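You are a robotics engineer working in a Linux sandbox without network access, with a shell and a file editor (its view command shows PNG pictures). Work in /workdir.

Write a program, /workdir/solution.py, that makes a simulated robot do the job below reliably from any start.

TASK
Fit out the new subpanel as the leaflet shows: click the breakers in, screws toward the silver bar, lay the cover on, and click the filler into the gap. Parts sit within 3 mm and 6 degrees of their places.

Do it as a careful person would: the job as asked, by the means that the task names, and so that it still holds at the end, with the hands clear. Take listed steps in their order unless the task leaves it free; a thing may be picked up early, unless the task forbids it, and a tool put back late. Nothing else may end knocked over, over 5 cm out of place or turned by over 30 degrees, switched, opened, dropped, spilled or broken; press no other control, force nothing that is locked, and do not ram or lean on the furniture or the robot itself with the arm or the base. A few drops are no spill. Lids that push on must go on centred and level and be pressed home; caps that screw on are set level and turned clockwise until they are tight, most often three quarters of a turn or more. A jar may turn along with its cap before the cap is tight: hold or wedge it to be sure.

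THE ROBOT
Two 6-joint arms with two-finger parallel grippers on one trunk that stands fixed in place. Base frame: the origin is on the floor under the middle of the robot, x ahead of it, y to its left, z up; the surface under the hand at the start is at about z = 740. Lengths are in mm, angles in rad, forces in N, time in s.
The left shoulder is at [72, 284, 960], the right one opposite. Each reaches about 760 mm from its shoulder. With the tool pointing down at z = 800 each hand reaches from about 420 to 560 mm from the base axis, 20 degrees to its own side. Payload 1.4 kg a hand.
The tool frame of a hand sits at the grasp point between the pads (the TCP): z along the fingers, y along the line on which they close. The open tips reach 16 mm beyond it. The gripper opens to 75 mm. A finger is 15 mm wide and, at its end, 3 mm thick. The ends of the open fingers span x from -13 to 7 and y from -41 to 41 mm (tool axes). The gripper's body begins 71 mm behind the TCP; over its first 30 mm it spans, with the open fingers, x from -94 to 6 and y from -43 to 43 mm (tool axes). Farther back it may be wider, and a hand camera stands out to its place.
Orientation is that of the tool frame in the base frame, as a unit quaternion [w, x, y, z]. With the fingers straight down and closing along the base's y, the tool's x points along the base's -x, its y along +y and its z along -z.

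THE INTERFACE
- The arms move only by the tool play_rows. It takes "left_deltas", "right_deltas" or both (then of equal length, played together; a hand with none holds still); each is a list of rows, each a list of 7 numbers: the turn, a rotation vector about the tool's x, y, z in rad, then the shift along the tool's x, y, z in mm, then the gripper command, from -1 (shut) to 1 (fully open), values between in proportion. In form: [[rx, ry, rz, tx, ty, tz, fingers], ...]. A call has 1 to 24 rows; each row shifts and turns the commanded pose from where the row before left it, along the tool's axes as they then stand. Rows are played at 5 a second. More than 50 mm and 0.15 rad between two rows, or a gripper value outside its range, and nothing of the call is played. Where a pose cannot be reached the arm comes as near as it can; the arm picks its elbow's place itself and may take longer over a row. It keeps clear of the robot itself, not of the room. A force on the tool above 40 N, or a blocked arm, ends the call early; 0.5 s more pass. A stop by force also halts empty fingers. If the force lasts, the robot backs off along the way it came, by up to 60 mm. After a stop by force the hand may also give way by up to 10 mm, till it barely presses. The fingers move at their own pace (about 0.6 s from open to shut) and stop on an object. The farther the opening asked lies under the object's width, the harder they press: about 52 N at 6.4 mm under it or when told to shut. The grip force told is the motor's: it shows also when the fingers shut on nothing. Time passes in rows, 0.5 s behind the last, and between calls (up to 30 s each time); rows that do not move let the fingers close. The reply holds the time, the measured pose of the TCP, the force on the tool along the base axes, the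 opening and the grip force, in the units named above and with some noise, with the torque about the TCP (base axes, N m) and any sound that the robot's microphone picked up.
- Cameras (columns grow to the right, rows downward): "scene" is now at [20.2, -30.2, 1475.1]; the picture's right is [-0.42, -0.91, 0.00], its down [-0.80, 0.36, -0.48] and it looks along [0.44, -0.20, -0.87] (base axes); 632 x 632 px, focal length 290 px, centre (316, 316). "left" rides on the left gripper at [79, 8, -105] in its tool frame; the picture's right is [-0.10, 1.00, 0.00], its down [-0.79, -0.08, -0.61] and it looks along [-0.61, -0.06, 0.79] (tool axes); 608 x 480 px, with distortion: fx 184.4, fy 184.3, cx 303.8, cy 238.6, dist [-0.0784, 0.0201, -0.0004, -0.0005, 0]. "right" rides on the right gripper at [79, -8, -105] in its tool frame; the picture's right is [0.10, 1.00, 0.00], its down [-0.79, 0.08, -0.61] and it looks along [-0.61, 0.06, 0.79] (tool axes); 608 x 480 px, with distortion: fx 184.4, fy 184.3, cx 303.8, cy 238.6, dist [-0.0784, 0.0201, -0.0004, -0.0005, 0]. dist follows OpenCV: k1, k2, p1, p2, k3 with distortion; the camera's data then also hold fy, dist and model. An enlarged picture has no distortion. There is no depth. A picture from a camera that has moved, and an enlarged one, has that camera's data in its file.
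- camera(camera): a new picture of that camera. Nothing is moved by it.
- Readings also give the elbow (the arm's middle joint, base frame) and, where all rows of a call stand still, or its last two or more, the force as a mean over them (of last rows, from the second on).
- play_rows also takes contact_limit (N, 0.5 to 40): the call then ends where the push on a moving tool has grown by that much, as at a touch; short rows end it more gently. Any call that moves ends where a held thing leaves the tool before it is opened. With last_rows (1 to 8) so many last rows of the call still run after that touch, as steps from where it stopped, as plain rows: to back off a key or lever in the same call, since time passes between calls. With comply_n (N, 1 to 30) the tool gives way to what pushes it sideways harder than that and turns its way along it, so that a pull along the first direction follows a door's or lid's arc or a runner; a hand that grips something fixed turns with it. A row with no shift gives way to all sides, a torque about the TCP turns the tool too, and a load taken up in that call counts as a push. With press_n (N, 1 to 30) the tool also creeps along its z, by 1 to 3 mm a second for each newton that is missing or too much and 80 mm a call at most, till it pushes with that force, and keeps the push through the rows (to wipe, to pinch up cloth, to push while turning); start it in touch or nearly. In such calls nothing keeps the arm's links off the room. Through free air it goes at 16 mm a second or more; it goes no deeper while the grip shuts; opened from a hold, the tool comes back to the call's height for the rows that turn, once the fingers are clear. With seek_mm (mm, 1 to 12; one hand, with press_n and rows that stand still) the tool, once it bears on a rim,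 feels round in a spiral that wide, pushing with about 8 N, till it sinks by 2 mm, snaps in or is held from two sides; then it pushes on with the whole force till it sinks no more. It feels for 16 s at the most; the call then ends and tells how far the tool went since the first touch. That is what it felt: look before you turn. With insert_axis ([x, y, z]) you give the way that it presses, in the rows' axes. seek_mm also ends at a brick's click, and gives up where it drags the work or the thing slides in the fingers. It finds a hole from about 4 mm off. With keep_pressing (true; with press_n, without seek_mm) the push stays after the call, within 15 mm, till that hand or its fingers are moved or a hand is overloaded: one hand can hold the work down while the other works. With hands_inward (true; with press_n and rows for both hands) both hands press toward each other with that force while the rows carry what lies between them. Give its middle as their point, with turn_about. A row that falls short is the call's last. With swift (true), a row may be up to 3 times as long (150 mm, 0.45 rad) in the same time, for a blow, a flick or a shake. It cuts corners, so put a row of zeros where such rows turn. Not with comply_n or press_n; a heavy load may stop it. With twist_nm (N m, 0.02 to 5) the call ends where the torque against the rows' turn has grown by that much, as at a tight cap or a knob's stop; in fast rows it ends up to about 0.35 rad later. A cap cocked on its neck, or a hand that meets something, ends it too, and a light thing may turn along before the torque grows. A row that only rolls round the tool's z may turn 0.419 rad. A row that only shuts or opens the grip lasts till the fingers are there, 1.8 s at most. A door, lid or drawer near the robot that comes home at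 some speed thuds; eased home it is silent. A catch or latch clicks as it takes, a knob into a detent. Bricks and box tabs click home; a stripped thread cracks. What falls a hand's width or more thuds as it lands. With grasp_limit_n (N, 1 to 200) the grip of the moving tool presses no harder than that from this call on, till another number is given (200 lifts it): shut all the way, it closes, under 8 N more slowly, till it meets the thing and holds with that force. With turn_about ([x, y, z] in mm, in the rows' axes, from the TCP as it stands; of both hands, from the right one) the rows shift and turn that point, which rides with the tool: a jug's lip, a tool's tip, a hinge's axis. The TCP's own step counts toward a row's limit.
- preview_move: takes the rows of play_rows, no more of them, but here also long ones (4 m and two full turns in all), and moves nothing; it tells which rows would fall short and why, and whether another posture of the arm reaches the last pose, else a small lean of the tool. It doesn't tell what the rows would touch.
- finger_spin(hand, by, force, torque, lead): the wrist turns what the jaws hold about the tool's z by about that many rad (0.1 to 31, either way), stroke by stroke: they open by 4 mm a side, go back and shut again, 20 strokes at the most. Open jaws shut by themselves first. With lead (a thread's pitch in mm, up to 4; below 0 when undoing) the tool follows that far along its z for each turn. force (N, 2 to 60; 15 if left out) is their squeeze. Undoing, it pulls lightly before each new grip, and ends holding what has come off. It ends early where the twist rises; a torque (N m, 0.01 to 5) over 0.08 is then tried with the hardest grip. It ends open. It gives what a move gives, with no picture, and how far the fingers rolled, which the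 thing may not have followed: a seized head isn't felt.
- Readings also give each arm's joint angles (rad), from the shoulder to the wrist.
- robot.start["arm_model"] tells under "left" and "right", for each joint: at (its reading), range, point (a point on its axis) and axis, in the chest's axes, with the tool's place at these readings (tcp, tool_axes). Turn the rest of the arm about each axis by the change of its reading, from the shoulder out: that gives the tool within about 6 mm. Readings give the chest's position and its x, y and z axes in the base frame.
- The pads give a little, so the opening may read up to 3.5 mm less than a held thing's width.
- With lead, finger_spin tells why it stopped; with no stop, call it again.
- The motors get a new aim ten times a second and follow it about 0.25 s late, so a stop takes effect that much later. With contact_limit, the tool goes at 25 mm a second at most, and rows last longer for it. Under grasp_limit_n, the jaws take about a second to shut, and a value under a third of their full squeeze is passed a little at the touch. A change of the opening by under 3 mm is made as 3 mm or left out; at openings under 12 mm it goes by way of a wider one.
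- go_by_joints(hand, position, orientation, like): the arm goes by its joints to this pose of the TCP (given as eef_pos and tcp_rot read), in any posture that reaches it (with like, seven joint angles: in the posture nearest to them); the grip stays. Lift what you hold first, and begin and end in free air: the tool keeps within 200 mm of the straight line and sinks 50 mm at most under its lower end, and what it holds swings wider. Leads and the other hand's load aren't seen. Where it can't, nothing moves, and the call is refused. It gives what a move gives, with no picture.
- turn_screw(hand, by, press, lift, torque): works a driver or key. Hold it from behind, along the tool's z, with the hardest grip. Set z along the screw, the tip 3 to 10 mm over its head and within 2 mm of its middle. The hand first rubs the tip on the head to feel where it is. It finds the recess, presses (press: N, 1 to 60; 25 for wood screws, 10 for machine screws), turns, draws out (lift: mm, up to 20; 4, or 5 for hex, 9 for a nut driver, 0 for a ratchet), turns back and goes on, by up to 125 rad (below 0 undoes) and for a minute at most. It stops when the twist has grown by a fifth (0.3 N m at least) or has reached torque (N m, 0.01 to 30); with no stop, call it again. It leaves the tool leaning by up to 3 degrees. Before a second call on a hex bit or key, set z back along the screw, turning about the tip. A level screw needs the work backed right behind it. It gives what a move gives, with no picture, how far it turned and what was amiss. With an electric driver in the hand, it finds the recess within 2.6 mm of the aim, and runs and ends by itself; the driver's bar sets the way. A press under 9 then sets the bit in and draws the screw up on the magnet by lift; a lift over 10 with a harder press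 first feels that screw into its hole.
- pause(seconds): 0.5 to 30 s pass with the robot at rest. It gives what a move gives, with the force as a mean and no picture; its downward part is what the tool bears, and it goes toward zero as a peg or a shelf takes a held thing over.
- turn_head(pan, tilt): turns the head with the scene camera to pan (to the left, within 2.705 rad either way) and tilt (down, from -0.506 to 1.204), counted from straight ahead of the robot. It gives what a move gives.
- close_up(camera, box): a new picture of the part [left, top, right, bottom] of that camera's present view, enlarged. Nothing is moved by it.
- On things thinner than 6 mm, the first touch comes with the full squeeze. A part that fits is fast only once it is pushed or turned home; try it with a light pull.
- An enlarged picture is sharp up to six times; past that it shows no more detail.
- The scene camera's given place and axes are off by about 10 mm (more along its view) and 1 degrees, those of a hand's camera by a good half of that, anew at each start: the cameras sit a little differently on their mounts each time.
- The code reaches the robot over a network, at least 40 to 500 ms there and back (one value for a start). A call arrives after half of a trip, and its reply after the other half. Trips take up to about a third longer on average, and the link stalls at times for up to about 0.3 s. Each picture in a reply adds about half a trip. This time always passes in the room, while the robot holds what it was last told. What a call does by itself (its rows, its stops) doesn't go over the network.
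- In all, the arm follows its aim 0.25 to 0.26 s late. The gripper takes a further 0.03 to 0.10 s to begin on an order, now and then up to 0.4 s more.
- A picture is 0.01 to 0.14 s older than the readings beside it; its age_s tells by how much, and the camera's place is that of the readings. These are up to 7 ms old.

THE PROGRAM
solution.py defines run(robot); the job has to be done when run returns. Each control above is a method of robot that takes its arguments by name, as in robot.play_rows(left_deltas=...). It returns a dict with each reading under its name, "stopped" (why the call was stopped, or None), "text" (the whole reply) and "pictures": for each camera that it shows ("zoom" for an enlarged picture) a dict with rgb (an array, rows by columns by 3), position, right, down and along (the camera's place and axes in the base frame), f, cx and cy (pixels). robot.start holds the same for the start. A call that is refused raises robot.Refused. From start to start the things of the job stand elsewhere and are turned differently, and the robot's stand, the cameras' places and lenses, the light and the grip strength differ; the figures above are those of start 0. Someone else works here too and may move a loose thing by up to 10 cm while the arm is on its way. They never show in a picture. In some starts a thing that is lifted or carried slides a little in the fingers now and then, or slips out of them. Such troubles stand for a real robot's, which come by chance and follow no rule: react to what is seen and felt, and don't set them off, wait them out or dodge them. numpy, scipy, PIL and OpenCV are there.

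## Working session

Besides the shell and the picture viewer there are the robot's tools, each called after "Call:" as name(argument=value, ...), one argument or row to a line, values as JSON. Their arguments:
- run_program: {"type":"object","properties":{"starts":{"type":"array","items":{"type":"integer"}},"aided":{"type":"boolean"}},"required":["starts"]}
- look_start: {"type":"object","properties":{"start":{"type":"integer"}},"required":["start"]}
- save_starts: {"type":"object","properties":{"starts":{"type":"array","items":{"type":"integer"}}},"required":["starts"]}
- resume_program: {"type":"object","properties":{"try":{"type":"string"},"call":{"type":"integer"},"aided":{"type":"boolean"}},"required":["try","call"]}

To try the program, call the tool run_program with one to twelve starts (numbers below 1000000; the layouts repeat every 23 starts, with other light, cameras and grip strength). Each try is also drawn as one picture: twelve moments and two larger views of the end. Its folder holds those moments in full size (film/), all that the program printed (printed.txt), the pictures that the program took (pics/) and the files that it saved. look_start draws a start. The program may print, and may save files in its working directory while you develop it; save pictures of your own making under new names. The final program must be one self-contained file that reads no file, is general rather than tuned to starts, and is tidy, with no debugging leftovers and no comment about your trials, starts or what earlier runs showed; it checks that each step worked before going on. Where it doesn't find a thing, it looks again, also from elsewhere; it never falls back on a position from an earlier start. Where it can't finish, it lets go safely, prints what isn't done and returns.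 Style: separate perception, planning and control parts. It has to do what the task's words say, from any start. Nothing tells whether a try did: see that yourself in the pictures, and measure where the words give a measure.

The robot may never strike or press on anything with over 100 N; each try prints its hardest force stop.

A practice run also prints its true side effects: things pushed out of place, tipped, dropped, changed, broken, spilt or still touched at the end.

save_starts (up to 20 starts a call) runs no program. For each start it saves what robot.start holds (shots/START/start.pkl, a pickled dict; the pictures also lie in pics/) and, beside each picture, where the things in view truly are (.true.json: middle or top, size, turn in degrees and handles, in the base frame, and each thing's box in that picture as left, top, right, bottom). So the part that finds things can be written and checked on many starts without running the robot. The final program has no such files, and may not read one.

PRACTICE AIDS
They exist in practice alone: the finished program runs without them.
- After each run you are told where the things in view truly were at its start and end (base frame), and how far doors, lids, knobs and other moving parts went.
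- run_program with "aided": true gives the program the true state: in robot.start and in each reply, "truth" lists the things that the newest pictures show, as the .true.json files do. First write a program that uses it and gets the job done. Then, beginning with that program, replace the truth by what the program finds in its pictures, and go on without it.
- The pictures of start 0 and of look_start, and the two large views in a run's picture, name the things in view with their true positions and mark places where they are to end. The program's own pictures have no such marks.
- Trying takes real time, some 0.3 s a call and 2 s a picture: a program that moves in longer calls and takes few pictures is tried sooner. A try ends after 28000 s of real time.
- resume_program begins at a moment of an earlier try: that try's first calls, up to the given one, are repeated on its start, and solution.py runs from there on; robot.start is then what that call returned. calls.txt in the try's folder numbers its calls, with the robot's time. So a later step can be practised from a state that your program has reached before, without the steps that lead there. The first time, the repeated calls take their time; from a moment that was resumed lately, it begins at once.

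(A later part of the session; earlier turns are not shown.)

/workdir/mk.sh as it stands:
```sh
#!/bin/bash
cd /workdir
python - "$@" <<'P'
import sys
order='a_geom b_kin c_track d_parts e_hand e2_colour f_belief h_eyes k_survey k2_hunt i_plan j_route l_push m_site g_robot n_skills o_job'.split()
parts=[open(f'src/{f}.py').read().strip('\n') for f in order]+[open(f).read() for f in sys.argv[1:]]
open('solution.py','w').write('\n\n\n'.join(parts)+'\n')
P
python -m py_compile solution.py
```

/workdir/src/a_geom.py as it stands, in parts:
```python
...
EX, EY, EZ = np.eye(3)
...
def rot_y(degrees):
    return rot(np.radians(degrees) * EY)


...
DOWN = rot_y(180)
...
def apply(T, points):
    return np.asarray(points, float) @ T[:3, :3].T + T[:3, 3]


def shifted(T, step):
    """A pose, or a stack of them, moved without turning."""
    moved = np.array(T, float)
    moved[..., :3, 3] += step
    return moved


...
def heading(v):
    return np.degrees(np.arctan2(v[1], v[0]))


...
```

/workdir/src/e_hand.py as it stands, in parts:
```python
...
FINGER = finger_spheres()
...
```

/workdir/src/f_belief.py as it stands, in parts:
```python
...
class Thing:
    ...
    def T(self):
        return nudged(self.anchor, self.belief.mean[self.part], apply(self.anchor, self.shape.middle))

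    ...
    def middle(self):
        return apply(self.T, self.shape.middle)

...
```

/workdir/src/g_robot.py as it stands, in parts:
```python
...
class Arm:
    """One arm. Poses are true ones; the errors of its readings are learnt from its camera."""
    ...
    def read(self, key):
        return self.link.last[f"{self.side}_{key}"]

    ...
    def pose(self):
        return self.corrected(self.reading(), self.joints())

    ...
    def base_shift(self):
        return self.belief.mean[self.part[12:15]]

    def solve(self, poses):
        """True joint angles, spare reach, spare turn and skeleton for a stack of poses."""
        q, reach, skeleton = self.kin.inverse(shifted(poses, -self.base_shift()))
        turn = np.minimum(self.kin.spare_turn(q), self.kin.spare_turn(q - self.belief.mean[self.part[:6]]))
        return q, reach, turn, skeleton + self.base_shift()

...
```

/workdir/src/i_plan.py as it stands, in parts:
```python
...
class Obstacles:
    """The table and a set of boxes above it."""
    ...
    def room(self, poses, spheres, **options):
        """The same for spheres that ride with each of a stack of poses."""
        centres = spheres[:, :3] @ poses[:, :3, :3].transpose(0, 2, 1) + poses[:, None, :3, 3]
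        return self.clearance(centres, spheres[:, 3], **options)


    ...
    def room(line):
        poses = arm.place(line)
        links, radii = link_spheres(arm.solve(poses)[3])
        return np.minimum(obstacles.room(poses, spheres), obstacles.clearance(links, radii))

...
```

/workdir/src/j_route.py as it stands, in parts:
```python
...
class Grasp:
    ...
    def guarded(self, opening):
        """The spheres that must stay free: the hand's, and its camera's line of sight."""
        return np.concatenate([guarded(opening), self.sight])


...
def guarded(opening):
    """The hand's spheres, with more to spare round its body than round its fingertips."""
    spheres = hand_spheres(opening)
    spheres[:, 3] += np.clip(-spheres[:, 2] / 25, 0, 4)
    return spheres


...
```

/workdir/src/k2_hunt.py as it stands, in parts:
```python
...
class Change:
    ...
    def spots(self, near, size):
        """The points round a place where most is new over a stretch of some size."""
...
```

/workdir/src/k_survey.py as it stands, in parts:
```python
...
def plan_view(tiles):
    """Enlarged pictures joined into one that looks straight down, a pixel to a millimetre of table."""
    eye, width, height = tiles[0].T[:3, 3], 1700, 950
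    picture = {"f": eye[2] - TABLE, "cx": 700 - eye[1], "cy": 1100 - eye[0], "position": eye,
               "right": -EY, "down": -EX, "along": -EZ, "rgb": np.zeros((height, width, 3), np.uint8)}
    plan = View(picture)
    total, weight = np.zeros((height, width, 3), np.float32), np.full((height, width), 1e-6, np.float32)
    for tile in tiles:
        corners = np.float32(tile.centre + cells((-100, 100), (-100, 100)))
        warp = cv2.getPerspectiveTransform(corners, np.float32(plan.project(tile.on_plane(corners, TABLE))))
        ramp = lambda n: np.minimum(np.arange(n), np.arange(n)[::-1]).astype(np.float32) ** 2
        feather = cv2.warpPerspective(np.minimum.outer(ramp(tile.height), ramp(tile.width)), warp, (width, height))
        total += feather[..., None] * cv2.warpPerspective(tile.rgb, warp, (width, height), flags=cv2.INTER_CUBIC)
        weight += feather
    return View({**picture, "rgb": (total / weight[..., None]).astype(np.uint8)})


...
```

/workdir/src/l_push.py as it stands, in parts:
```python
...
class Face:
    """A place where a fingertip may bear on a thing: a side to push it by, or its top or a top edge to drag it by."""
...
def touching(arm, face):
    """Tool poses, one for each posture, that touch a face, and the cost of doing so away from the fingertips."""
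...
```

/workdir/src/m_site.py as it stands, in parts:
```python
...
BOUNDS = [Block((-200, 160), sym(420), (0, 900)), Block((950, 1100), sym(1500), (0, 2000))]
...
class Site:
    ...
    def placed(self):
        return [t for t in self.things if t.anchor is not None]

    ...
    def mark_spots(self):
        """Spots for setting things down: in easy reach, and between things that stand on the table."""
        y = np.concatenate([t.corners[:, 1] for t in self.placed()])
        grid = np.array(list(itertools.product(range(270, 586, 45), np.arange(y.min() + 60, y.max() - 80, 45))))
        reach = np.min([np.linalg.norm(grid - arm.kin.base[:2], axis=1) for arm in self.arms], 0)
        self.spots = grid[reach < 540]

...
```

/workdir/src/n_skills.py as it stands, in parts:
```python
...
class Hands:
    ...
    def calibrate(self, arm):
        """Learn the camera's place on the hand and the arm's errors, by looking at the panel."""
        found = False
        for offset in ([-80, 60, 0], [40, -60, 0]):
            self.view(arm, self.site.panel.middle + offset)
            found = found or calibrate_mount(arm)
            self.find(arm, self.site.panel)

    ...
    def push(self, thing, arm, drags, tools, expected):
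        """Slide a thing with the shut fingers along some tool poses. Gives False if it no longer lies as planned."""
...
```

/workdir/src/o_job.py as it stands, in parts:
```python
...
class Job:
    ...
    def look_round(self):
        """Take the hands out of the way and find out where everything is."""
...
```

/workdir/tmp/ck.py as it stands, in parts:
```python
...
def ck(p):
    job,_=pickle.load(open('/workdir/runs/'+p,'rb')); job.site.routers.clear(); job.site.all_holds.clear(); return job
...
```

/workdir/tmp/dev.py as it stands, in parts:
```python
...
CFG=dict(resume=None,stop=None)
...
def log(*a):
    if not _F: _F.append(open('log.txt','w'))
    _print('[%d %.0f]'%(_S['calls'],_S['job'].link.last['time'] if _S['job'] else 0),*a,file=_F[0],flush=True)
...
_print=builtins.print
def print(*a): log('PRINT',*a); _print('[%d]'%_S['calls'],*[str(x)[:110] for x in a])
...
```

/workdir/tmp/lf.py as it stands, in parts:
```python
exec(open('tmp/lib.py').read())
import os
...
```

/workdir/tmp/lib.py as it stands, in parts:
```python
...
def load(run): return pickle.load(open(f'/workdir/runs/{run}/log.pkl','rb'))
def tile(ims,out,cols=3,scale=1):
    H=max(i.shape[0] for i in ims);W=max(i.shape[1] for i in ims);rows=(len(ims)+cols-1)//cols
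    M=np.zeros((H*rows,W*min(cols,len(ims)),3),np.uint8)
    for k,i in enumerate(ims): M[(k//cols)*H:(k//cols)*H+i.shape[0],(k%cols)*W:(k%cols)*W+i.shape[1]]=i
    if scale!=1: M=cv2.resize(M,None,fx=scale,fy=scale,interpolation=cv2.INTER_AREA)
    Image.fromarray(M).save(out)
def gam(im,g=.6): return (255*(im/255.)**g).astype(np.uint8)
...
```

View /workdir/tmp/a.png

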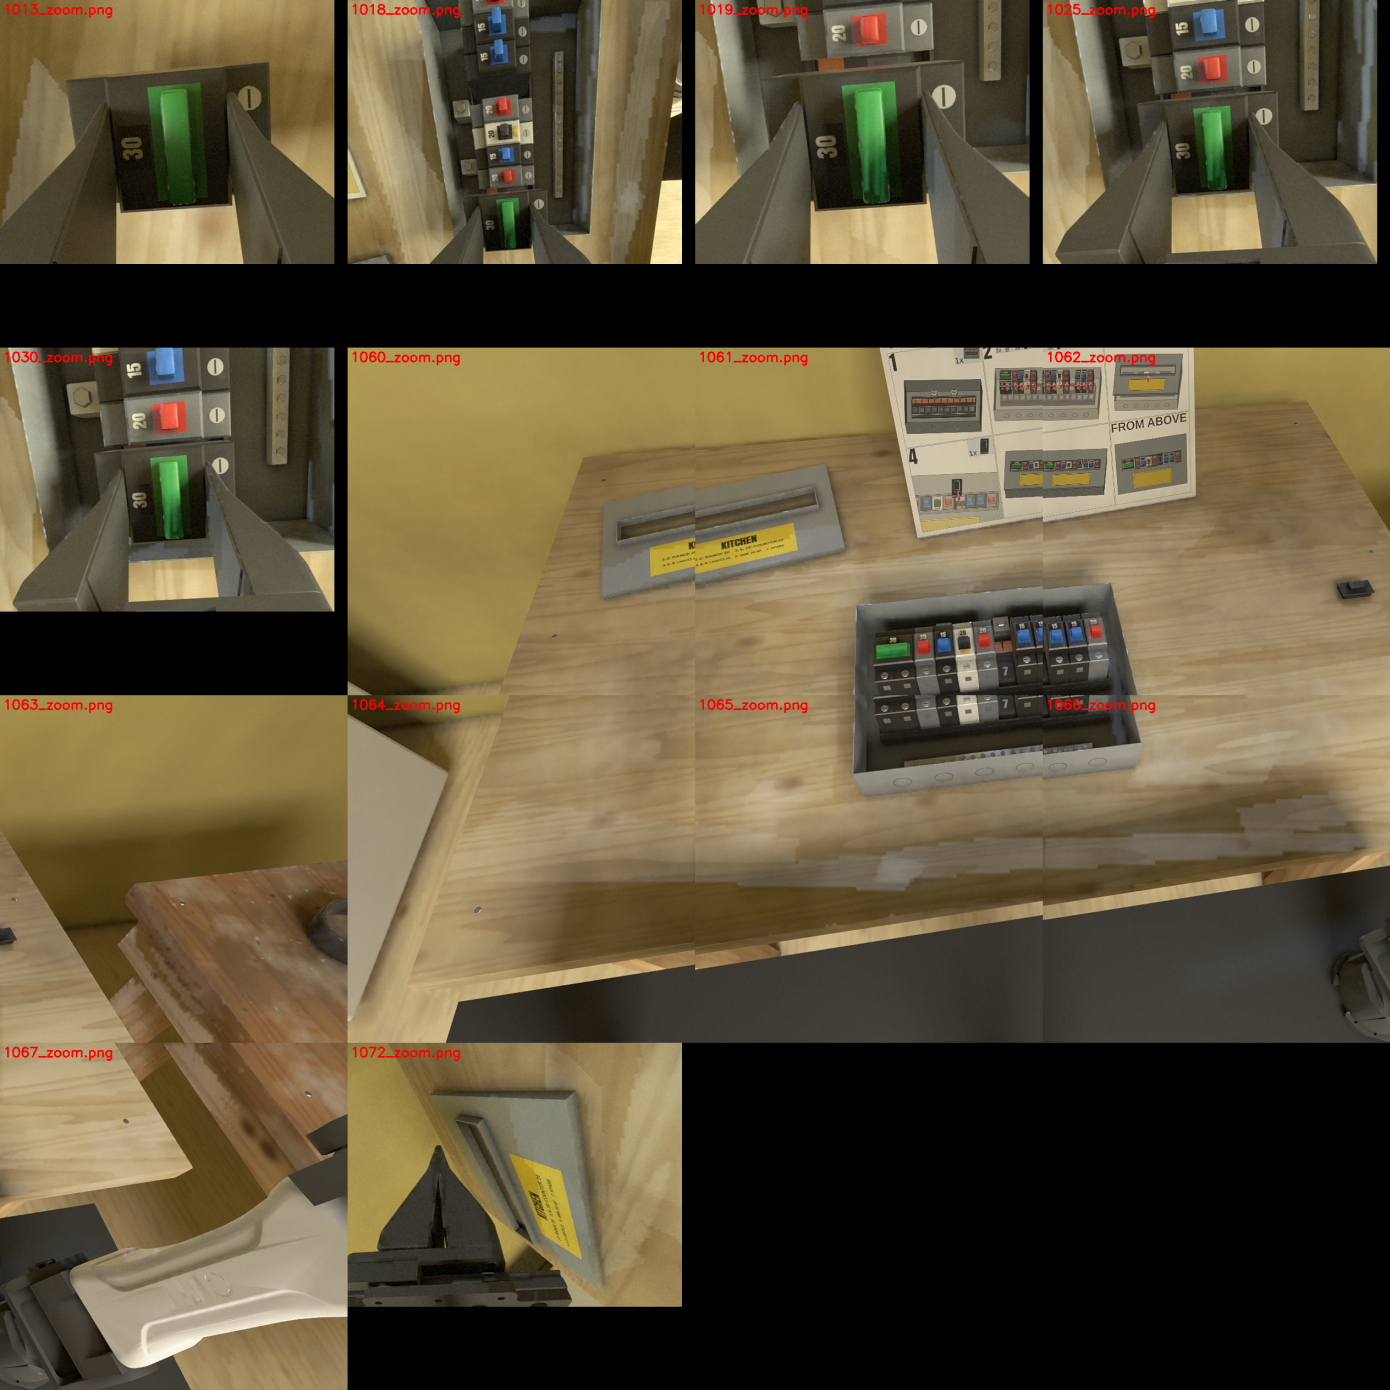

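```bash
cd /workdir && python - <<'E'
exec(open('tmp/lib.py').read())
import os
fs=sorted(glob.glob('runs/057_start16/pics/*_zoom.png'),key=lambda f:int(os.path.basename(f).split('_')[0]))
fs=[f for f in fs if 1070<int(os.path.basename(f).split('_')[0])<1139]
ims=[]
for f in fs:
    im=gam(np.array(Image.open(f).convert('RGB')),.8)[:480]; cv2.putText(im,os.path.basename(f),(5,25),0,.8,(255,0,0),2); ims.append(im)
    d=json.load(open(f[:-4]+'.json')); print(os.path.basename(f),np.round(d['position']))
tile(ims,'tmp/a.png',4,.5)
E
```

```text
1072_zoom.png [663.  71. 850.]
1075_zoom.png [658.  66. 815.]
1094_zoom.png [522. 350. 913.]
1097_zoom.png [566. 255. 841.]
1099_zoom.png [565. 253. 812.]
1115_zoom.png [525. 381. 913.]
1117_zoom.png [522. 306. 857.]
1119_zoom.png [524. 306. 826.]
1133_zoom.png [528. 393. 912.]
1137_zoom.png [  35.  -12. 1484.]
1138_zoom.png [  35.  -12. 1484.]
```

View /workdir/tmp/a.png

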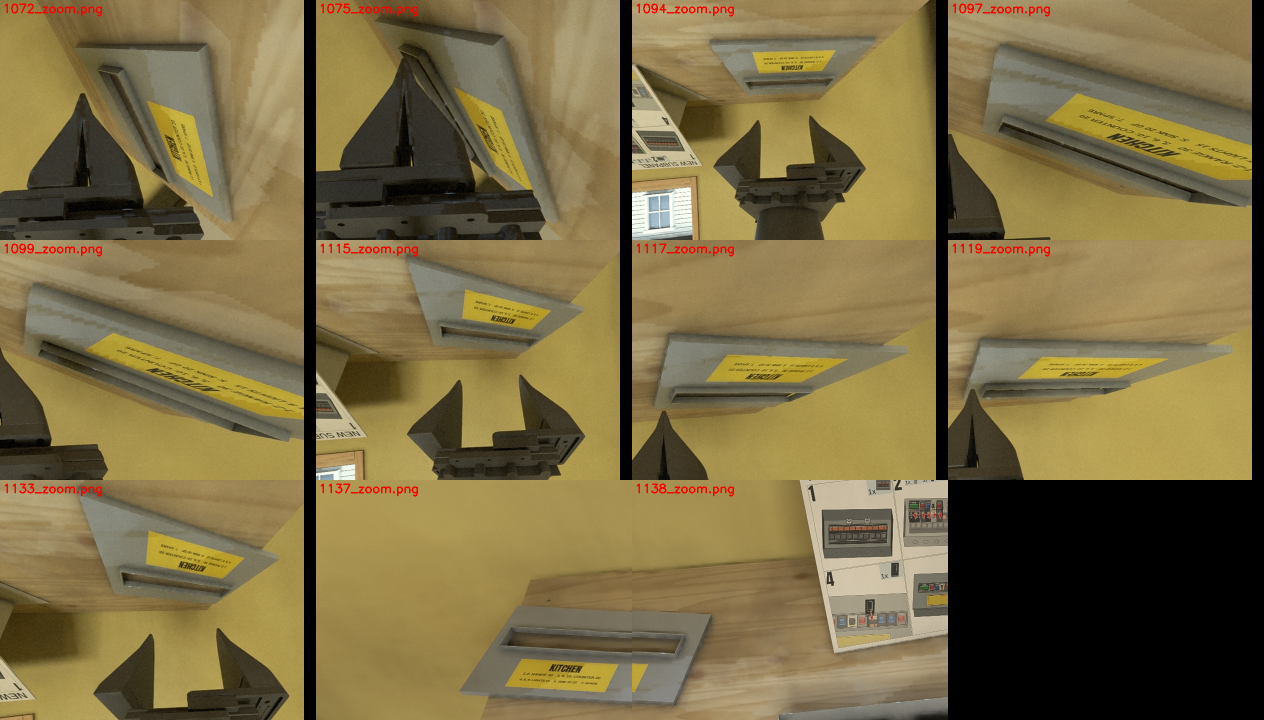

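```bash
cd /workdir && cat tmp/ck.py; ls runs/05[46]_*/ck_lay_cover.pkl; grep -h -A1 "drag left cover\|push left cover\|drag right cover\|push right cover" runs/054_*/log.txt | grep -v look | head -0; for r in runs/054_* runs/05[1-3]_*; do grep -h "cover \[.*->\|pushed to" $r/log.txt 2>/dev/null | grep -A1 cover | grep -v '^--' | sed "s|^|$(basename $r) |" | cut -c1-150; done | head -70; cat src/i_plan.py
```

```text
import types,sys,pickle
exec(open('/workdir/tmp/lib.py').read())
m=types.ModuleType('sol'); m.__dict__.update(globals()); sys.modules['sol']=m
def ck(p):
    job,_=pickle.load(open('/workdir/runs/'+p,'rb')); job.site.routers.clear(); job.site.all_holds.clear(); return job
Site.top_grip=0.5
runs/054_start23/ck_lay_cover.pkl
runs/054_start27/ck_lay_cover.pkl
runs/054_start28/ck_lay_cover.pkl
runs/054_start29/ck_lay_cover.pkl
runs/054_start30/ck_lay_cover.pkl
runs/054_start33/ck_lay_cover.pkl
runs/054_start34/ck_lay_cover.pkl
runs/054_start49/ck_lay_cover.pkl
runs/056_start29/ck_lay_cover.pkl
054_start23 [901 1331]   push left cover [739.8  87.8 750.6] -> [650.4  93.7 750.6] at [-115.1    2.    13.8]
054_start23 [925 1376]   pushed to [653.5  89.9 750.7] -3
054_start27 [926 1146]   push left cover [733.6 295.9 750.6] -> [644.  287.  750.6] at [117.    4.6  13.4]
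054_start27 [950 1182]   pushed to [649.6 289.5 750.6] -175
054_start28 [1074 1423]   push left cover [773.2 153.2 750.6] -> [761.7 105.6 750.6] at [-166.  -103.4    9.4]
054_start28 [1095 1456]   pushed to [769.7 141.  750.6] -93
054_start28 [1095 1456]   push left cover [769.7 141.  750.6] -> [760.7  94.5 750.6] at [-166.2 -103.2    9.4]
054_start28 [1114 1480]   pushed to [768.4 124.7 750.6] -90
054_start28 [1114 1480]   push left cover [768.4 124.7 750.6] -> [762.6  90.9 750.6] at [-165.9  -95.8    9.6]
054_start28 [1137 1506]   pushed to [765.3  86.6 750.7] -82
054_start28 [1137 1506]   push right cover [765.3  86.6 750.7] -> [744.1 151.6 750.7] at [167.3 -46.6   8.9]
054_start28 [1163 1550]   pushed to [756.6 156.8 750.7] -89
054_start28 [1163 1550]   push left cover [756.6 156.8 750.7] -> [750.6 111.1 750.7] at [-166.1  -95.9    9.6]
054_start28 [1192 1593]   pushed to [758.1 114.3 750.7] -80
054_start28 [1192 1593]   push left cover [758.1 114.3 750.7] -> [719.2 188.4 750.7] at [-111.7   22.5   13.2]
054_start28 [1214 1623]   pushed to [725.6 181.1 750.7] -75
054_start28 [1214 1623]   push left cover [725.6 181.1 750.7] -> [639.7 177.3 750.7] at [-42.8  12.4  13.3]
054_start28 [1240 1657]   pushed to [660.1 172.1 750.7] -67
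054_start28 [1240 1657]   push left cover [660.1 172.1 750.7] -> [571.  159.3 750.7] at [ 9.1  6.9 13.3]
054_start28 [1263 1686]   pushed to [585.4 147.8 750.7] -66
054_start29 [1087 1736]   push left cover [795.  343.  750.6] -> [717.7 349.6 750.6] at [-86.7  18.3  13.3]
054_start29 [1114 1786]   pushed to [733.1 351.  750.6] 64
054_start29 [1114 1786]   push left cover [733.1 351.  750.6] -> [645.3 369.8 750.7] at [-12.6  22.9  13.3]
054_start29 [1136 1819]   pushed to [652.6 370.4 750.7] 61
054_start30 [1033 1288]   push left cover [683.2 348.3 750.6] -> [594.6 334.9 750.7] at [-22.9  21.1  13.7]
054_start30 [1055 1320]   pushed to [602.  338.  750.7] 82
054_start33 [874 1076]   push left cover [725.8 191.3 750.6] -> [641.5 196.8 750.6] at [39.2 20.  13.7]
054_start33 [899 1111]   pushed to [651.9 195.1 750.6] 92
054_start33 [899 1111]   push left cover [651.9 195.1 750.6] -> [564.4 213.9 750.6] at [23.2 25.  13.1]
054_start33 [922 1139]   pushed to [572.8 209.6 750.7] 94
054_start34 [921 1351]   push left cover [744.3 170.8 750.6] -> [692.6 241.6 750.7] at [-33.2  23.5  13.3]
054_start34 [948 1397]   pushed to [698.7 236.  750.7] 17
054_start34 [948 1397]   push left cover [698.7 236.  750.7] -> [609.4 234.1 750.7] at [-119.7   21.2    9.1]
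054_start34 [970 1425]   pushed to [609.4 229.2 750.7] 16
054_start49 [885 1121]   push left cover [804.8 348.7 750.6] -> [733.3 303.3 750.6] at [62.6 14.6 13.2]
054_start49 [908 1156]   pushed to [771.2 324.1 750.7] 140
054_start49 [908 1156]   push left cover [771.2 324.1 750.7] -> [689.5 361.1 750.7] at [117.8  11.4  13.3]
054_start49 [930 1182]   pushed to [697.  366.7 750.7] 139
054_start49 [930 1182]   push left cover [697.  366.7 750.7] -> [616.  404.7 750.7] at [119.6  20.8   9.1]
054_start49 [954 1210]   pushed to [618.6 407.5 750.7] 140
# ======================================================================================
# Planning: clearance and paths
# ======================================================================================

class Obstacles:
    """The table and a set of boxes above it."""

    def __init__(self, blocks):
        self.middles, self.halves, self.axes = (
            np.array([getattr(b, key) for b in blocks], np.float32) for key in ("middle", "half", "axes"))
        self.reach = np.einsum("bij,bj->bi", np.abs(self.axes), self.halves)

    def clearance(self, centres, radii, cap=30.0, table=True):
        """For each row of spheres the least room left, up to the cap."""
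        room = np.full(centres.shape[:2], cap, np.float32)
        if table:
            room = np.minimum(room, centres[..., 2] - radii - TABLE)
        flat, room = centres.reshape(-1, 3).astype(np.float32), room.reshape(-1)
        radii = np.broadcast_to(radii, centres.shape[:2]).reshape(-1)
        low, high = (flat - radii[:, None]).min(0) - cap, (flat + radii[:, None]).max(0) + cap
        for k in np.flatnonzero(((self.middles + self.reach > low) & (self.middles - self.reach < high)).all(1)):
            d = np.abs((flat - self.middles[k]) @ self.axes[k]) - self.halves[k]
            outside = np.maximum(d, 0)
            depth = np.sqrt(np.einsum("pi,pi->p", outside, outside)) + np.minimum(d.max(1), 0)
            room = np.minimum(room, depth - radii)
        return room.reshape(centres.shape[:2]).min(1)

    def room(self, poses, spheres, **options):
        """The same for spheres that ride with each of a stack of poses."""
        centres = spheres[:, :3] @ poses[:, :3, :3].transpose(0, 2, 1) + poses[:, None, :3, 3]
        return self.clearance(centres, spheres[:, 3], **options)


def filled(shape, size=14.0):
    """Spheres that fill a shape's blocks."""
    spheres = []
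    for block in shape.blocks:
        radius = min(block.half.min(), size / 2)
        lines = [np.linspace(radius - h, h - radius, 1 + int(np.ceil(2 * (h - radius) / size))) for h in block.half]
        grid = np.stack(np.meshgrid(*lines), -1).reshape(-1, 3)
        spheres.append(np.column_stack([block.middle + grid @ block.axes.T, np.full(len(grid), radius)]))
    return np.concatenate(spheres)


def joint_line(a, b, step=0.06):
    return a + np.linspace(0, 1, 2 + int(np.abs(b - a).max() / step))[:, None] * (b - a)


def find_path(arm, obstacles, spheres, goal, rng, skip=0, margin=14.0):
    """Tool poses along straight lines in joint space to the goal, or None. The most direct routes may be skipped."""
    start, end = arm.solve(np.array([arm.pose(), goal]))[0]

    def room(line):
        poses = arm.place(line)
        links, radii = link_spheres(arm.solve(poses)[3])
        return np.minimum(obstacles.room(poses, spheres), obstacles.clearance(links, radii))

    ends = np.array([start, end])
    tips, slack = arm.place(ends)[:, :3, 3], room(ends) - 1.5
    if slack[1] < -8 or gap(arm.place(end), goal)[0] > 20 or arm.kin.spare_turn(end) < -0.15:
        return None

    def clear(a, b):
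        line = joint_line(a, b, 0.03)
        away = np.linalg.norm(arm.place(line)[:, None, :3, 3] - tips, axis=-1)
        return (room(line) >= np.minimum((slack + 0.15 * away).min(1), margin)).all()

    def lifted(q, amount):
        q = q + amount * np.array([0, -0.45, 0.1, 0.05, 0, 0])
        return np.clip(q + max(q[2] - 2.15, 0) * np.array([0, 0.4, -1, 0.4, 0, 0]), *(arm.kin.limits + [0.25, -0.25]).T)

    routes = [[]] + [[lifted(start, a), lifted(end, a)] for a in (0.3, 0.6, 1.0, 1.5)]
    for k in range(150):
        spread = np.array([0.1, 0.15, 0.25, 0.25, 0.2, 0.3]) * (0.4 + k / 75)
        routes.append([lifted(q + rng.normal(size=6) * spread, rng.uniform(0.2, 1.5)) for q in ends])
    for route in routes[skip:]:
        stops = [start, *route, end]
        if all(clear(a, b) for a, b in zip(stops, stops[1:])):
            line = np.concatenate([joint_line(a, b, 0.09)[1:] for a, b in zip(stops, stops[1:])])
            return [*arm.place(line[:-1]), goal]
    return None
```

```bash
cd /workdir && sed -n 90,231p src/g_robot.py; cat src/e_hand.py
```

```text
    def joints(self):
        return np.array(self.read("joint angles"))[Kinematics.JOINTS]

    def error_matrix(self, q, T):
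        """The tool's twist for each unknown: joint offsets, sag, the arm's place and a local rest."""
        J = self.kin.jacobian(q)
        lever = -(transport(T[:3, :3] @ [-38, 0, -120]) @ J)[2]
        return np.hstack([J, J * lever, np.eye(6, 3), np.eye(6) * self.memory(q)])

    def memory(self, q):
        return np.exp(-np.linalg.norm(q - self.last_seen))

    def errors(self, pivot):
        T = self.reading()
        return transport(pivot - T[:3, 3]) @ self.error_matrix(self.joints(), T)

    def corrected(self, T, q):
        return nudged(T, self.error_matrix(q, T) @ self.belief.mean[self.part], T[:3, 3])

    def pose(self):
        return self.corrected(self.reading(), self.joints())

    def order_for(self, T):
        """The reading at which the tool is truly at T."""
        order = T
        for _ in range(3):
            order = T @ inv(self.corrected(order, self.kin.inverse(order[None])[0][0])) @ order
        return order

    def base_shift(self):
        return self.belief.mean[self.part[12:15]]

    def solve(self, poses):
        """True joint angles, spare reach, spare turn and skeleton for a stack of poses."""
        q, reach, skeleton = self.kin.inverse(shifted(poses, -self.base_shift()))
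        turn = np.minimum(self.kin.spare_turn(q), self.kin.spare_turn(q - self.belief.mean[self.part[:6]]))
        return q, reach, turn, skeleton + self.base_shift()

    def place(self, q):
        return shifted(self.kin.forward(q), self.base_shift())

    def snapshot(self, box=None):
        view = self.link.picture(self.side, box)
        q = self.joints()
        self.belief.fade(self.part[15:], self.memory(q), self.LOCAL)
        self.last_seen = q
        view.tool_told = view.told @ inv(self.mount_told)
        self.aim(view)
        return view

    def aim(self, view):
        """Put the newest picture's camera where it is now believed to be."""
        view.tool = self.corrected(view.tool_told, self.last_seen)
        view.T = view.tool @ self.mount

    def screens(self, view, but):
        """The solids of the hand and its load."""
        solids = moved_solids(hand_solids(self.read("finger_gap")), view.tool)
        if self.load is None or self.load is but:
            return solids
        return np.concatenate([solids, moved_solids(self.load.shape.solids, view.tool @ self.hold, 1.0)])

    def grip_value(self):
        return float(np.clip(2 * self.opening / OPEN - 1, -1, 1))

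    def rows(self, poses, step=40.0, turn=7.0):
        rows, A = [], self.reading()
        for T in poses:
            start, goal = A, self.order_for(T)
            distance, angle = gap(start, goal)
            count = max(1, int(np.ceil(max(distance / step, angle / turn))))
            for k in range(count):
                B = blend(start, goal, (k + 1) / count)
                move, A = inv(A) @ B, B
                rows.append([*rotvec(move[:3, :3]).tolist(), *move[:3, 3].tolist(), self.grip_value()])
        return rows

    def play(self, rows, **options):
        """Play rows. Gives whether they ended early at a touch."""
        while rows:
            stopped = self.link.call("play_rows", **{f"{self.side}_deltas": rows[:24]}, **options)["stopped"] or ""
            rows = rows[24:]
            if self.load and ("left the tool" in stopped or self.read("finger_gap") < self.grasp.narrowest - 0.5):
                lost, self.load, self.opening = self.load, None, self.grasp.opening
                lost.lose(self.pose()[:3, 3])
                for _ in range(2):
                    self.link.call("play_rows", **{f"{self.side}_deltas": [[0.0] * 6 + [self.grip_value()]] * 3})
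                raise Setback(f"the {lost.kind} slipped out of the fingers")
            if "as much as was asked" in stopped:
                return True
            if stopped:
                raise Setback(f"the {self.side} arm was held up")
        return False

    def still(self, count):
        self.play([[0.0] * 6 + [self.grip_value()]] * count)

    def follow(self, poses, step=40.0, turn=7.0, **options):
        return self.play(self.rows(poses, step, turn), **options)

    def shift(self, vector, step=12.0):
        self.follow([shifted(self.pose(), vector)], step)

    def settle(self, T, shift=0.6, turn=0.5, tries=3):
        for _ in range(tries):
            distance, angle = gap(self.pose(), T)
            if distance < shift and angle < turn:
                break
            self.follow([T], 12)

    def feel_down(self, T, near=6.0, beyond=0.0):
        """Go down to a pose, the last part in short steps, till the tool is held up. Gives the height left."""
        height = lambda: self.pose()[2, 3] - T[2, 3]
        free = np.clip(self.read("force")[2], -2, 1)
        if height() > near + 4:
            self.follow([raised(T, near)], 5, contact_limit=22)
        for _ in range(30):
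            if self.read("force")[2] > free + 7.5 or height() < 1 - beyond:
                break
            self.follow([raised(T, max(height() - 3.5, -beyond))])
        return height()

    def bear(self, force):
        """Change the command toward a push straight down through the load, and no other force or torque."""
        T, J = self.pose(), self.kin.jacobian(self.joints())
        lever = np.zeros(3) if self.load is None else T[:3, :3] @ apply(self.hold, self.load.shape.middle)
        wanted = force * np.r_[EZ, np.cross(lever, EZ)]
        felt = np.r_[self.read("force"), 1000 * np.array(self.read("wrist_torque"))]
        self.follow([nudged(T, 0.8 * J @ (self.SOFTNESS * (J.T @ (felt - wanted))), T[:3, 3])], 15, 3)

    def relax(self):
        """Take all push away, so that the tool does not spring when it lets go."""
        self.bear(0)
        for _ in range(4):
            self.bear(-1)
            if abs(self.read("force")[2] + 1) < 2:
                break

    def set_opening(self, opening):
        self.opening = opening
        self.still(3)
# ======================================================================================
# The hand and the arm as spheres, for clearance
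# ======================================================================================

OPEN = 75.0
TIP = 15.0
PAD = np.array([3.0, 0.0, TIP - 5])


def finger_back(z):
    """Where a finger's slanted edge lies along the tool's x."""
    return np.interp(z, (-52, -35, -2, 8, 14), (-92, -52, -18, -7, -3))


def finger_spheres():
    """x, y beyond the pad, z and radius of the spheres that fill one finger."""
    spheres = []
    for z in (13.5, 10.5, 7, 3, -2, -8, -15, -23, -32, -42, -52):
        radius = np.interp(z, (-52, -32, -15, 13.5), (13, 8, 4.5, 1.5))
        back = finger_back(z)
        count = int(np.ceil((8 - back - 2 * radius) / (1.6 * radius + 1))) + 1
        spheres += [(x, radius, z, radius) for x in np.linspace(back + radius, 8 - radius, count)]
    return np.array(spheres)


FINGER = finger_spheres()
HAND_BODY = np.array([(x, y, -78, 13) for x in (-83, -57, -31, -5) for y in (-32, 0, 32)]
                     + [(-44, 0, -105, 33), (-80, 0, -100, 17), (-44, 0, -135, 35), (-44, 0, -178, 58)]
                     + [(x, 0, -112, 10) for x in (0, 20, 40, 60)] + [(86, 0, -111, 25)], float)
SIGHT_LINE = np.linspace([64, 0, -80, 9], [19, 0, -13, 3], 8)


def hand_spheres(opening):
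    finger = FINGER + [0, opening / 2, 0, 0]
    return np.concatenate([finger, finger * [1, -1, 1, 1], HAND_BODY])


def link_spheres(skeleton):
    """Spheres along upper arm and forearm, and in the motor that juts out from the wrist, for a stack of skeletons."""
    shoulder, elbow, wrist = (skeleton[:, k, None] for k in range(3))
    t = np.linspace(0, 1, 5)[:, None]
    centres = [shoulder + t[2:-1] * (elbow - shoulder), elbow + t * (wrist - elbow), skeleton[:, 3:]]
    return np.concatenate(centres, 1), np.array([55, 55, 62, 52, 48, 48, 52, 42, 42], float)


def hand_solids(opening):
    """Convex solids that hold the fingers and their rail, as planes in the tool frame."""
    finger = np.array([[0, -1, 0, 0.5], [1, 0, 0, 9], [0, 0, 1, 15], [0, 0, -1, 75],
                       [-0.62, 0, 0.78, 12.5], [0, 0.92, 0.39, 9]])
    finger[:, 3] += finger[:, 1] * opening / 2
    rail = Block((-100, 10), sym(max(45, opening / 2 + 30)), (-90, -58)).planes()
    return np.array([finger, finger * [1, -1, 1, 1], rail])
```

```bash
cd /workdir && cat > tmp/cfg_drag.py <<'E'
def main(job):
    site=job.site; job.look_round(); arm=job.arms[0]; job.hands.calibrate(arm); site.mark_spots(); cover=site.cover
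    _da=Hands.drag_along
    for press,elev,roll in ((7,31,0),(14,31,0),(22,31,0),(14,31,90),(14,46,0)):
        Hands.drag_along=lambda s,a,st,w:_da(s,a,st,w,press)
        pt=apply(cover.T,[0,-85,9.5]); face=Face(pt,EZ,np.inf,pt[2],True)
        tools,cost=touching(arm,face)
        k=[(s,e,r) for s in (-22,0,22) for e in (20,25,31,38,46,56,70,85) for r in (-90,-65,-35,0,35,65,90)].index((0,elev,roll))
        path=[shifted(tools[k],[0,0,50])]+[shifted(tools[k],[-d,0,0]) for d in np.linspace(0,50,7)]
        a=cover.middle
        try: job.hands.push(cover,arm,True,path,shifted(cover.T,[-25,0,0]))
        except Setback as s: _print('SB',s); job.look_round()
        _print(press,elev,roll,'cost %.1f'%cost[k],'moved',cover.middle-a,'%.0f'%heading(cover.T[:3,0]))
_f=Arm.follow
def f2(self,poses,*a,**k):
    r=_f(self,poses,*a,**k)
    if self.pose()[2,3]<775: log('       at',self.pose()[:3,3],self.read('force'))
    return r
Arm.follow=f2
CFG.update(main=main)
E
./mk.sh tmp/dev.py tmp/cfg_drag.py
```

```text
(no output)
```

Call:
run_program(
  starts=[16],
)

```text
start 16: the program ran to its end; ended at 207 s after 161 calls; force stops 0; side effects: none; picture: runs/063_start16/film.png
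truly, at the start (base frame, mm): new subpanel middle [588.0, -19.0, 774.0], turned -91.0 degrees; subpanel cover middle [798.0, 340.0, 750.0], turned -80.0 degrees; double breaker middle [400.0, 401.0, 765.0], turned 4.0 degrees; twenty amp breaker middle [423.0, 292.0, 752.0], turned -57.0 degrees; fifteen amp breaker middle [656.0, -512.0, 752.0], turned -64.0 degrees; ground fault breaker middle [395.0, 153.0, 752.0], turned -122.0 degrees; twenty amp breaker middle [412.0, -8.0, 752.0], turned -147.0 degrees; fifteen amp breaker middle [343.0, -269.0, 752.0], turned -2.0 degrees; fifteen amp breaker middle [499.0, -269.0, 752.0], turned -177.0 degrees; twenty amp breaker middle [409.0, -439.0, 752.0], turned -161.0 degrees; filler plate middle [536.0, -545.0, 750.0], turned 0.0 degrees
truly, at the end (base frame, mm): new subpanel middle [588.0, -19.0, 774.0], turned -91.0 degrees; subpanel cover middle [794.0, 339.0, 750.0], turned -80.0 degrees; double breaker middle [400.0, 401.0, 765.0], turned 4.0 degrees; twenty amp breaker middle [423.0, 292.0, 752.0], turned -57.0 degrees; fifteen amp breaker middle [656.0, -512.0, 752.0], turned -64.0 degrees; ground fault breaker middle [395.0, 153.0, 752.0], turned -122.0 degrees; twenty amp breaker middle [412.0, -8.0, 752.0], turned -147.0 degrees; fifteen amp breaker middle [343.0, -269.0, 752.0], turned -2.0 degrees; fifteen amp breaker middle [499.0, -269.0, 752.0], turned -177.0 degrees; twenty amp breaker middle [409.0, -439.0, 752.0], turned -161.0 degrees; filler plate middle [536.0, -545.0, 750.0], turned 0.0 degrees
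7 31 0 cost 0.1 moved [-6.4 -1.2  0. ] -79
14 31 0 cost 0.1 moved [-3.5 -1.7  0. ] -79
SB the fingers do not come down on what they are to drag
22 31 0 cost 0.1 moved [3.7 2.9 0. ] -80
14 31 90 cost 0.0 moved [-6.8 -1.4 -0. ] -79
14 46 0 cost 0.1 moved [-3.4  0.5 -0. ] -80
```

```bash
cd /workdir && grep -v "look\|survey" runs/063_start16/log.txt | cut -c1-120 | sed -n 1,75p
```

```text
[21 42]   mount left True [-1.  -0.9 -6.8] 0.3
[25 47]   drag left cover [817.5 343.5 750.6] -> [792.5 343.5 750.6] at [  1.3 -86.4  15.8]
[32 59]        at [723.7 320.9 765.6] [-7.1, -0.1, 3.2]
[33 60]        at [723.8 322.6 765.2] [-4.2, -0.4, 7.5]
[34 60]        at [723.8 321.7 764.9] [1.4, -0.4, 7.6]
[35 61]        at [724.2 322.2 764.6] [3.6, -0.4, 9.0]
[35 61]     feel left 1.1 [3.6, -0.4, 9.0]
[36 62]        at [724.2 321.6 764.7] [1.6, 0.5, 5.7]
[37 63]        at [724.2 322.6 764.1] [-4.8, -0.3, 9.0]
[38 64]        at [724.5 321.9 764.5] [-3.6, 0.2, 7.2]
[39 65]        at [716.1 323.  765.7] [5.4, -0.5, 0.8]
[40 66]        at [707.2 322.4 764.8] [7.1, -1.1, 3.9]
[41 68]        at [695.4 322.6 761.8] [6.0, 0.5, 0.9]
[42 68]        at [692.9 322.1 766.8] [6.0, -0.6, 7.5]
[43 70]        at [677.1 322.1 760.5] [4.3, -0.2, 2.0]
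[44 70]        at [674.6 321.9 764.3] [5.9, 0.7, 9.1]
[45 71]        at [672.2 321.6 763.3] [4.5, 0.2, 3.9]
[46 72]        at [670.5 322.2 760.7] [-5.1, -1.0, 4.4]
[46 72]       bear 0.0 [-5.1, -1.0, 4.4] [0.03, 0.17, -0.02] 
[47 73]        at [668.3 321.  759. ] [2.7, 0.3, -1.0]
[47 73]       bear -1.0 [2.7, 0.3, -1.0] [0.03, -0.05, -0.04] 
[50 77]   pushed to [811.1 342.3 750.7] -79
[50 77]   drag left cover [811.1 342.3 750.7] -> [786.1 342.3 750.7] at [  1.3 -86.4  15.8]
[57 85]        at [720.4 322.6 766.1] [-4.5, 0.2, 3.2]
[58 86]        at [721.  323.4 765.4] [-4.1, 1.2, 7.7]
[59 87]        at [721.  322.4 766. ] [6.1, 0.5, 1.4]
[60 88]        at [720.6 321.8 765.3] [2.8, 1.4, 4.0]
[61 89]        at [720.2 322.9 764.9] [2.9, 0.9, 7.4]
[62 90]        at [720.3 322.8 764.4] [-4.1, 0.1, 6.9]
[63 91]        at [720.1 322.  763.8] [4.1, 0.9, 10.8]
[63 91]     feel left 0.3 [4.1, 0.9, 10.8]
[64 92]        at [720.  322.  763.4] [2.3, 0.8, 12.7]
[65 93]        at [720.  322.1 763.3] [2.4, 0.0, 12.6]
[66 94]        at [719.6 321.9 762.9] [0.1, 0.7, 15.0]
[67 95]        at [718.4 322.6 768.9] [8.9, 0.2, 8.7]
[68 96]        at [700.4 323.2 763.9] [-2.7, -0.9, 7.7]
[69 97]        at [693.  322.2 761.1] [6.0, 0.0, 5.4]
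[70 98]        at [689.7 322.  765.9] [7.8, 0.1, 11.5]
[71 99]        at [677.7 322.6 763.4] [7.4, 0.0, 8.2]
[72 100]        at [668.8 322.1 761.9] [7.9, 0.7, 8.6]
[73 101]        at [668.4 322.8 761.9] [8.0, -0.1, 12.4]
[74 102]        at [666.1 322.8 758.8] [-0.6, 0.9, 5.6]
[74 102]       bear 0.0 [-0.6, 0.9, 5.6] [-0.03, 0.53, -0.07] 
[75 103]        at [664.8 324.  758. ] [0.6, -0.6, 0.6]
[75 103]       bear -1.0 [0.6, -0.6, 0.6] [-0.01, 0.01, 0.04] 
[78 106]   pushed to [807.7 340.5 750.7] -79
[78 106]   drag left cover [807.7 340.5 750.7] -> [782.7 340.5 750.7] at [  1.3 -86.4  15.8]
[84 114]        at [718.7 321.1 765.9] [-4.1, 0.8, 2.8]
[85 115]        at [717.7 322.3 766. ] [-5.2, -0.3, 3.0]
[86 116]        at [717.8 321.8 765.4] [-4.7, -0.4, 2.9]
[87 117]        at [718.  321.9 765.6] [6.6, 0.0, 8.8]
[87 117]     feel left 2.0 [6.6, 0.0, 8.8]
[99 127]   drag left cover [811.3 343.5 750.7] -> [786.3 343.5 750.7] at [  3.2 -87.7  14.1]
[108 149]        at [717.3 322.3 760.7] [-4.0, -0.5, 2.4]
[109 150]        at [717.8 321.3 760.4] [0.7, -0.5, 1.8]
[110 151]        at [719.4 321.  759.6] [-6.8, 0.5, 3.5]
[111 152]        at [719.6 322.8 759.5] [-1.7, -0.7, 2.4]
[112 153]        at [718.6 321.7 759.4] [2.4, -0.3, 2.5]
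[113 154]        at [718.2 322.7 758.7] [-1.8, -1.5, 5.2]
[114 154]        at [718.3 321.5 758.8] [-2.5, 0.4, 4.0]
[115 156]        at [718.5 322.8 759. ] [3.3, -0.7, 1.5]
[116 157]        at [718.4 321.  758.1] [1.9, 0.1, 5.0]
[117 158]        at [718.3 322.6 757.4] [0.8, -0.3, 5.7]
[118 158]        at [718.9 321.8 757.3] [1.7, 0.1, 6.7]
[119 159]        at [718.6 321.6 756.8] [-5.3, -0.9, 8.2]
[119 159]     feel left -2.5 [-5.3, -0.9, 8.2]
[120 160]        at [719.2 321.7 756.3] [-0.6, 0.2, 10.0]
[121 161]        at [719.5 322.3 755.9] [-1.1, -0.5, 9.0]
[122 162]        at [719.6 322.  755.2] [-3.8, -0.8, 10.8]
[123 163]        at [711.1 321.1 755.6] [5.1, -0.2, 5.4]
[124 164]        at [701.1 320.7 755.4] [5.3, 0.4, 5.8]
[125 166]        at [694.1 320.8 754.7] [4.8, -0.1, 6.4]
[126 167]        at [679.4 323.6 745.2] [7.3, -0.6, 2.2]
[127 168]        at [680.7 322.7 746.2] [-4.5, 0.2, 6.8]
[127 168]       bear 0.0 [-4.5, 0.2, 6.8] [-0.11, -0.21, -0.13] 
```

```bash
cd /workdir && cat > tmp/far1.py <<'E'
exec(open('tmp/ck.py').read())
job=ck('054_start29/ck_lay_cover.pkl'); site=job.site; arm=job.arms[0]
print(arm.base_shift(),arm.kin.base,[(t.kind,t.middle.round()) for t in site.placed()],site.spots.min(0),site.spots.max(0))
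for e in (15,20,25,31,38,46,56,70):
    R=rot_y(e-90)@DOWN; xs=np.arange(650,860,1.)
    P=np.array([pose(R,np.array([x,300,758])-R@[8,0,15]) for x in xs]); _,reach,turn,sk=arm.solve(P)
    ok=(reach>2)&(turn>.05); room=Obstacles(BOUNDS).room(P,guarded(0)[2*len(FINGER):])
    print(e,xs[ok].max()-arm.base_shift()[0] if ok.any() else None,room[0].round(1))
E
python tmp/far1.py; grep -n "def guarded" -A8 src/j_route.py; grep -h "  drag" -A12 runs/05[124]_*/log.txt | grep "drag\|pushed" | cut -c1-130 | head -30
```

```text
[14.09 -7.04 -2.84] [ 60.1 300.  919.1] [('leaflet', array([ 873., -193.,  853.])), ('panel', array([410., -39., 786.])), ('cover', array([795., 343., 751.])), ('filler', array([ 635., -447.,  750.]))] [ 270.   -505.46] [585.   439.54]
15 819.914211580593 -53.7
20 811.914211580593 -41.2
25 801.914211580593 -28.4
31 785.914211580593 -13.0
38 762.914211580593 5.1
46 733.914211580593 25.5
56 691.914211580593 30.0
70 None 30.0
29:    def guarded(self, opening):
30-        """The spheres that must stay free: the hand's, and its camera's line of sight."""
31-        return np.concatenate([guarded(opening), self.sight])
32-
33-
34-def leaning_grasps(block, axis, leans, height, others, spare=16.0, depth=0.0):
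35-    """Grasps across a block from above, leaning about the line on which the fingers close."""
36-    sideways = np.eye(3)[1 - axis]
37-    grasps = []
--
129:def guarded(opening):
130-    """The hand's spheres, with more to spare round its body than round its fingertips."""
131-    spheres = hand_spheres(opening)
132-    spheres[:, 3] += np.clip(-spheres[:, 2] / 25, 0, 4)
133-    return spheres
134-
135-
136-def strain(arm, tools, lift=25.0):
137-    """The cost of working at each of a stack of tool poses, by the arm's reach and joints."""
[577 863]   drag right fifteen [ 632.4 -699.9  752.6] -> [ 547.3 -648.6  752.6] at [ 18.9 -20.6  -8.6]
[615 925]   pushed to [ 548.9 -645.3  752.6] -19
[1003 1481]   drag right filler [ 497.1 -792.8  749.9] -> [ 460.1 -747.3  749.9] at [ 9.4 28.1 25.8]
[1042 1539]   pushed to [ 455.6 -746.1  749.9] -177
[1376 1828]   drag right filler [ 718.5 -606.   749.9] -> [ 661.6 -588.2  749.9] at [  2.5 -19.4  27.1]
[1416 1878]   pushed to [ 664.2 -586.3  749.9] 56
[636 806]   drag right fifteen [ 685.6 -432.7  752.6] -> [ 587.3 -446.3  752.6] at [20.2  0.1 72.6]
[675 854]   pushed to [ 585.  -449.   752.6] 135
[624 776]   drag left twenty [284.  -66.2 752.6] -> [368.7 -26.5 752.6] at [ 20.  -19.7  70.3]
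[659 820]   pushed to [370.9 -26.8 752.6] 24
```

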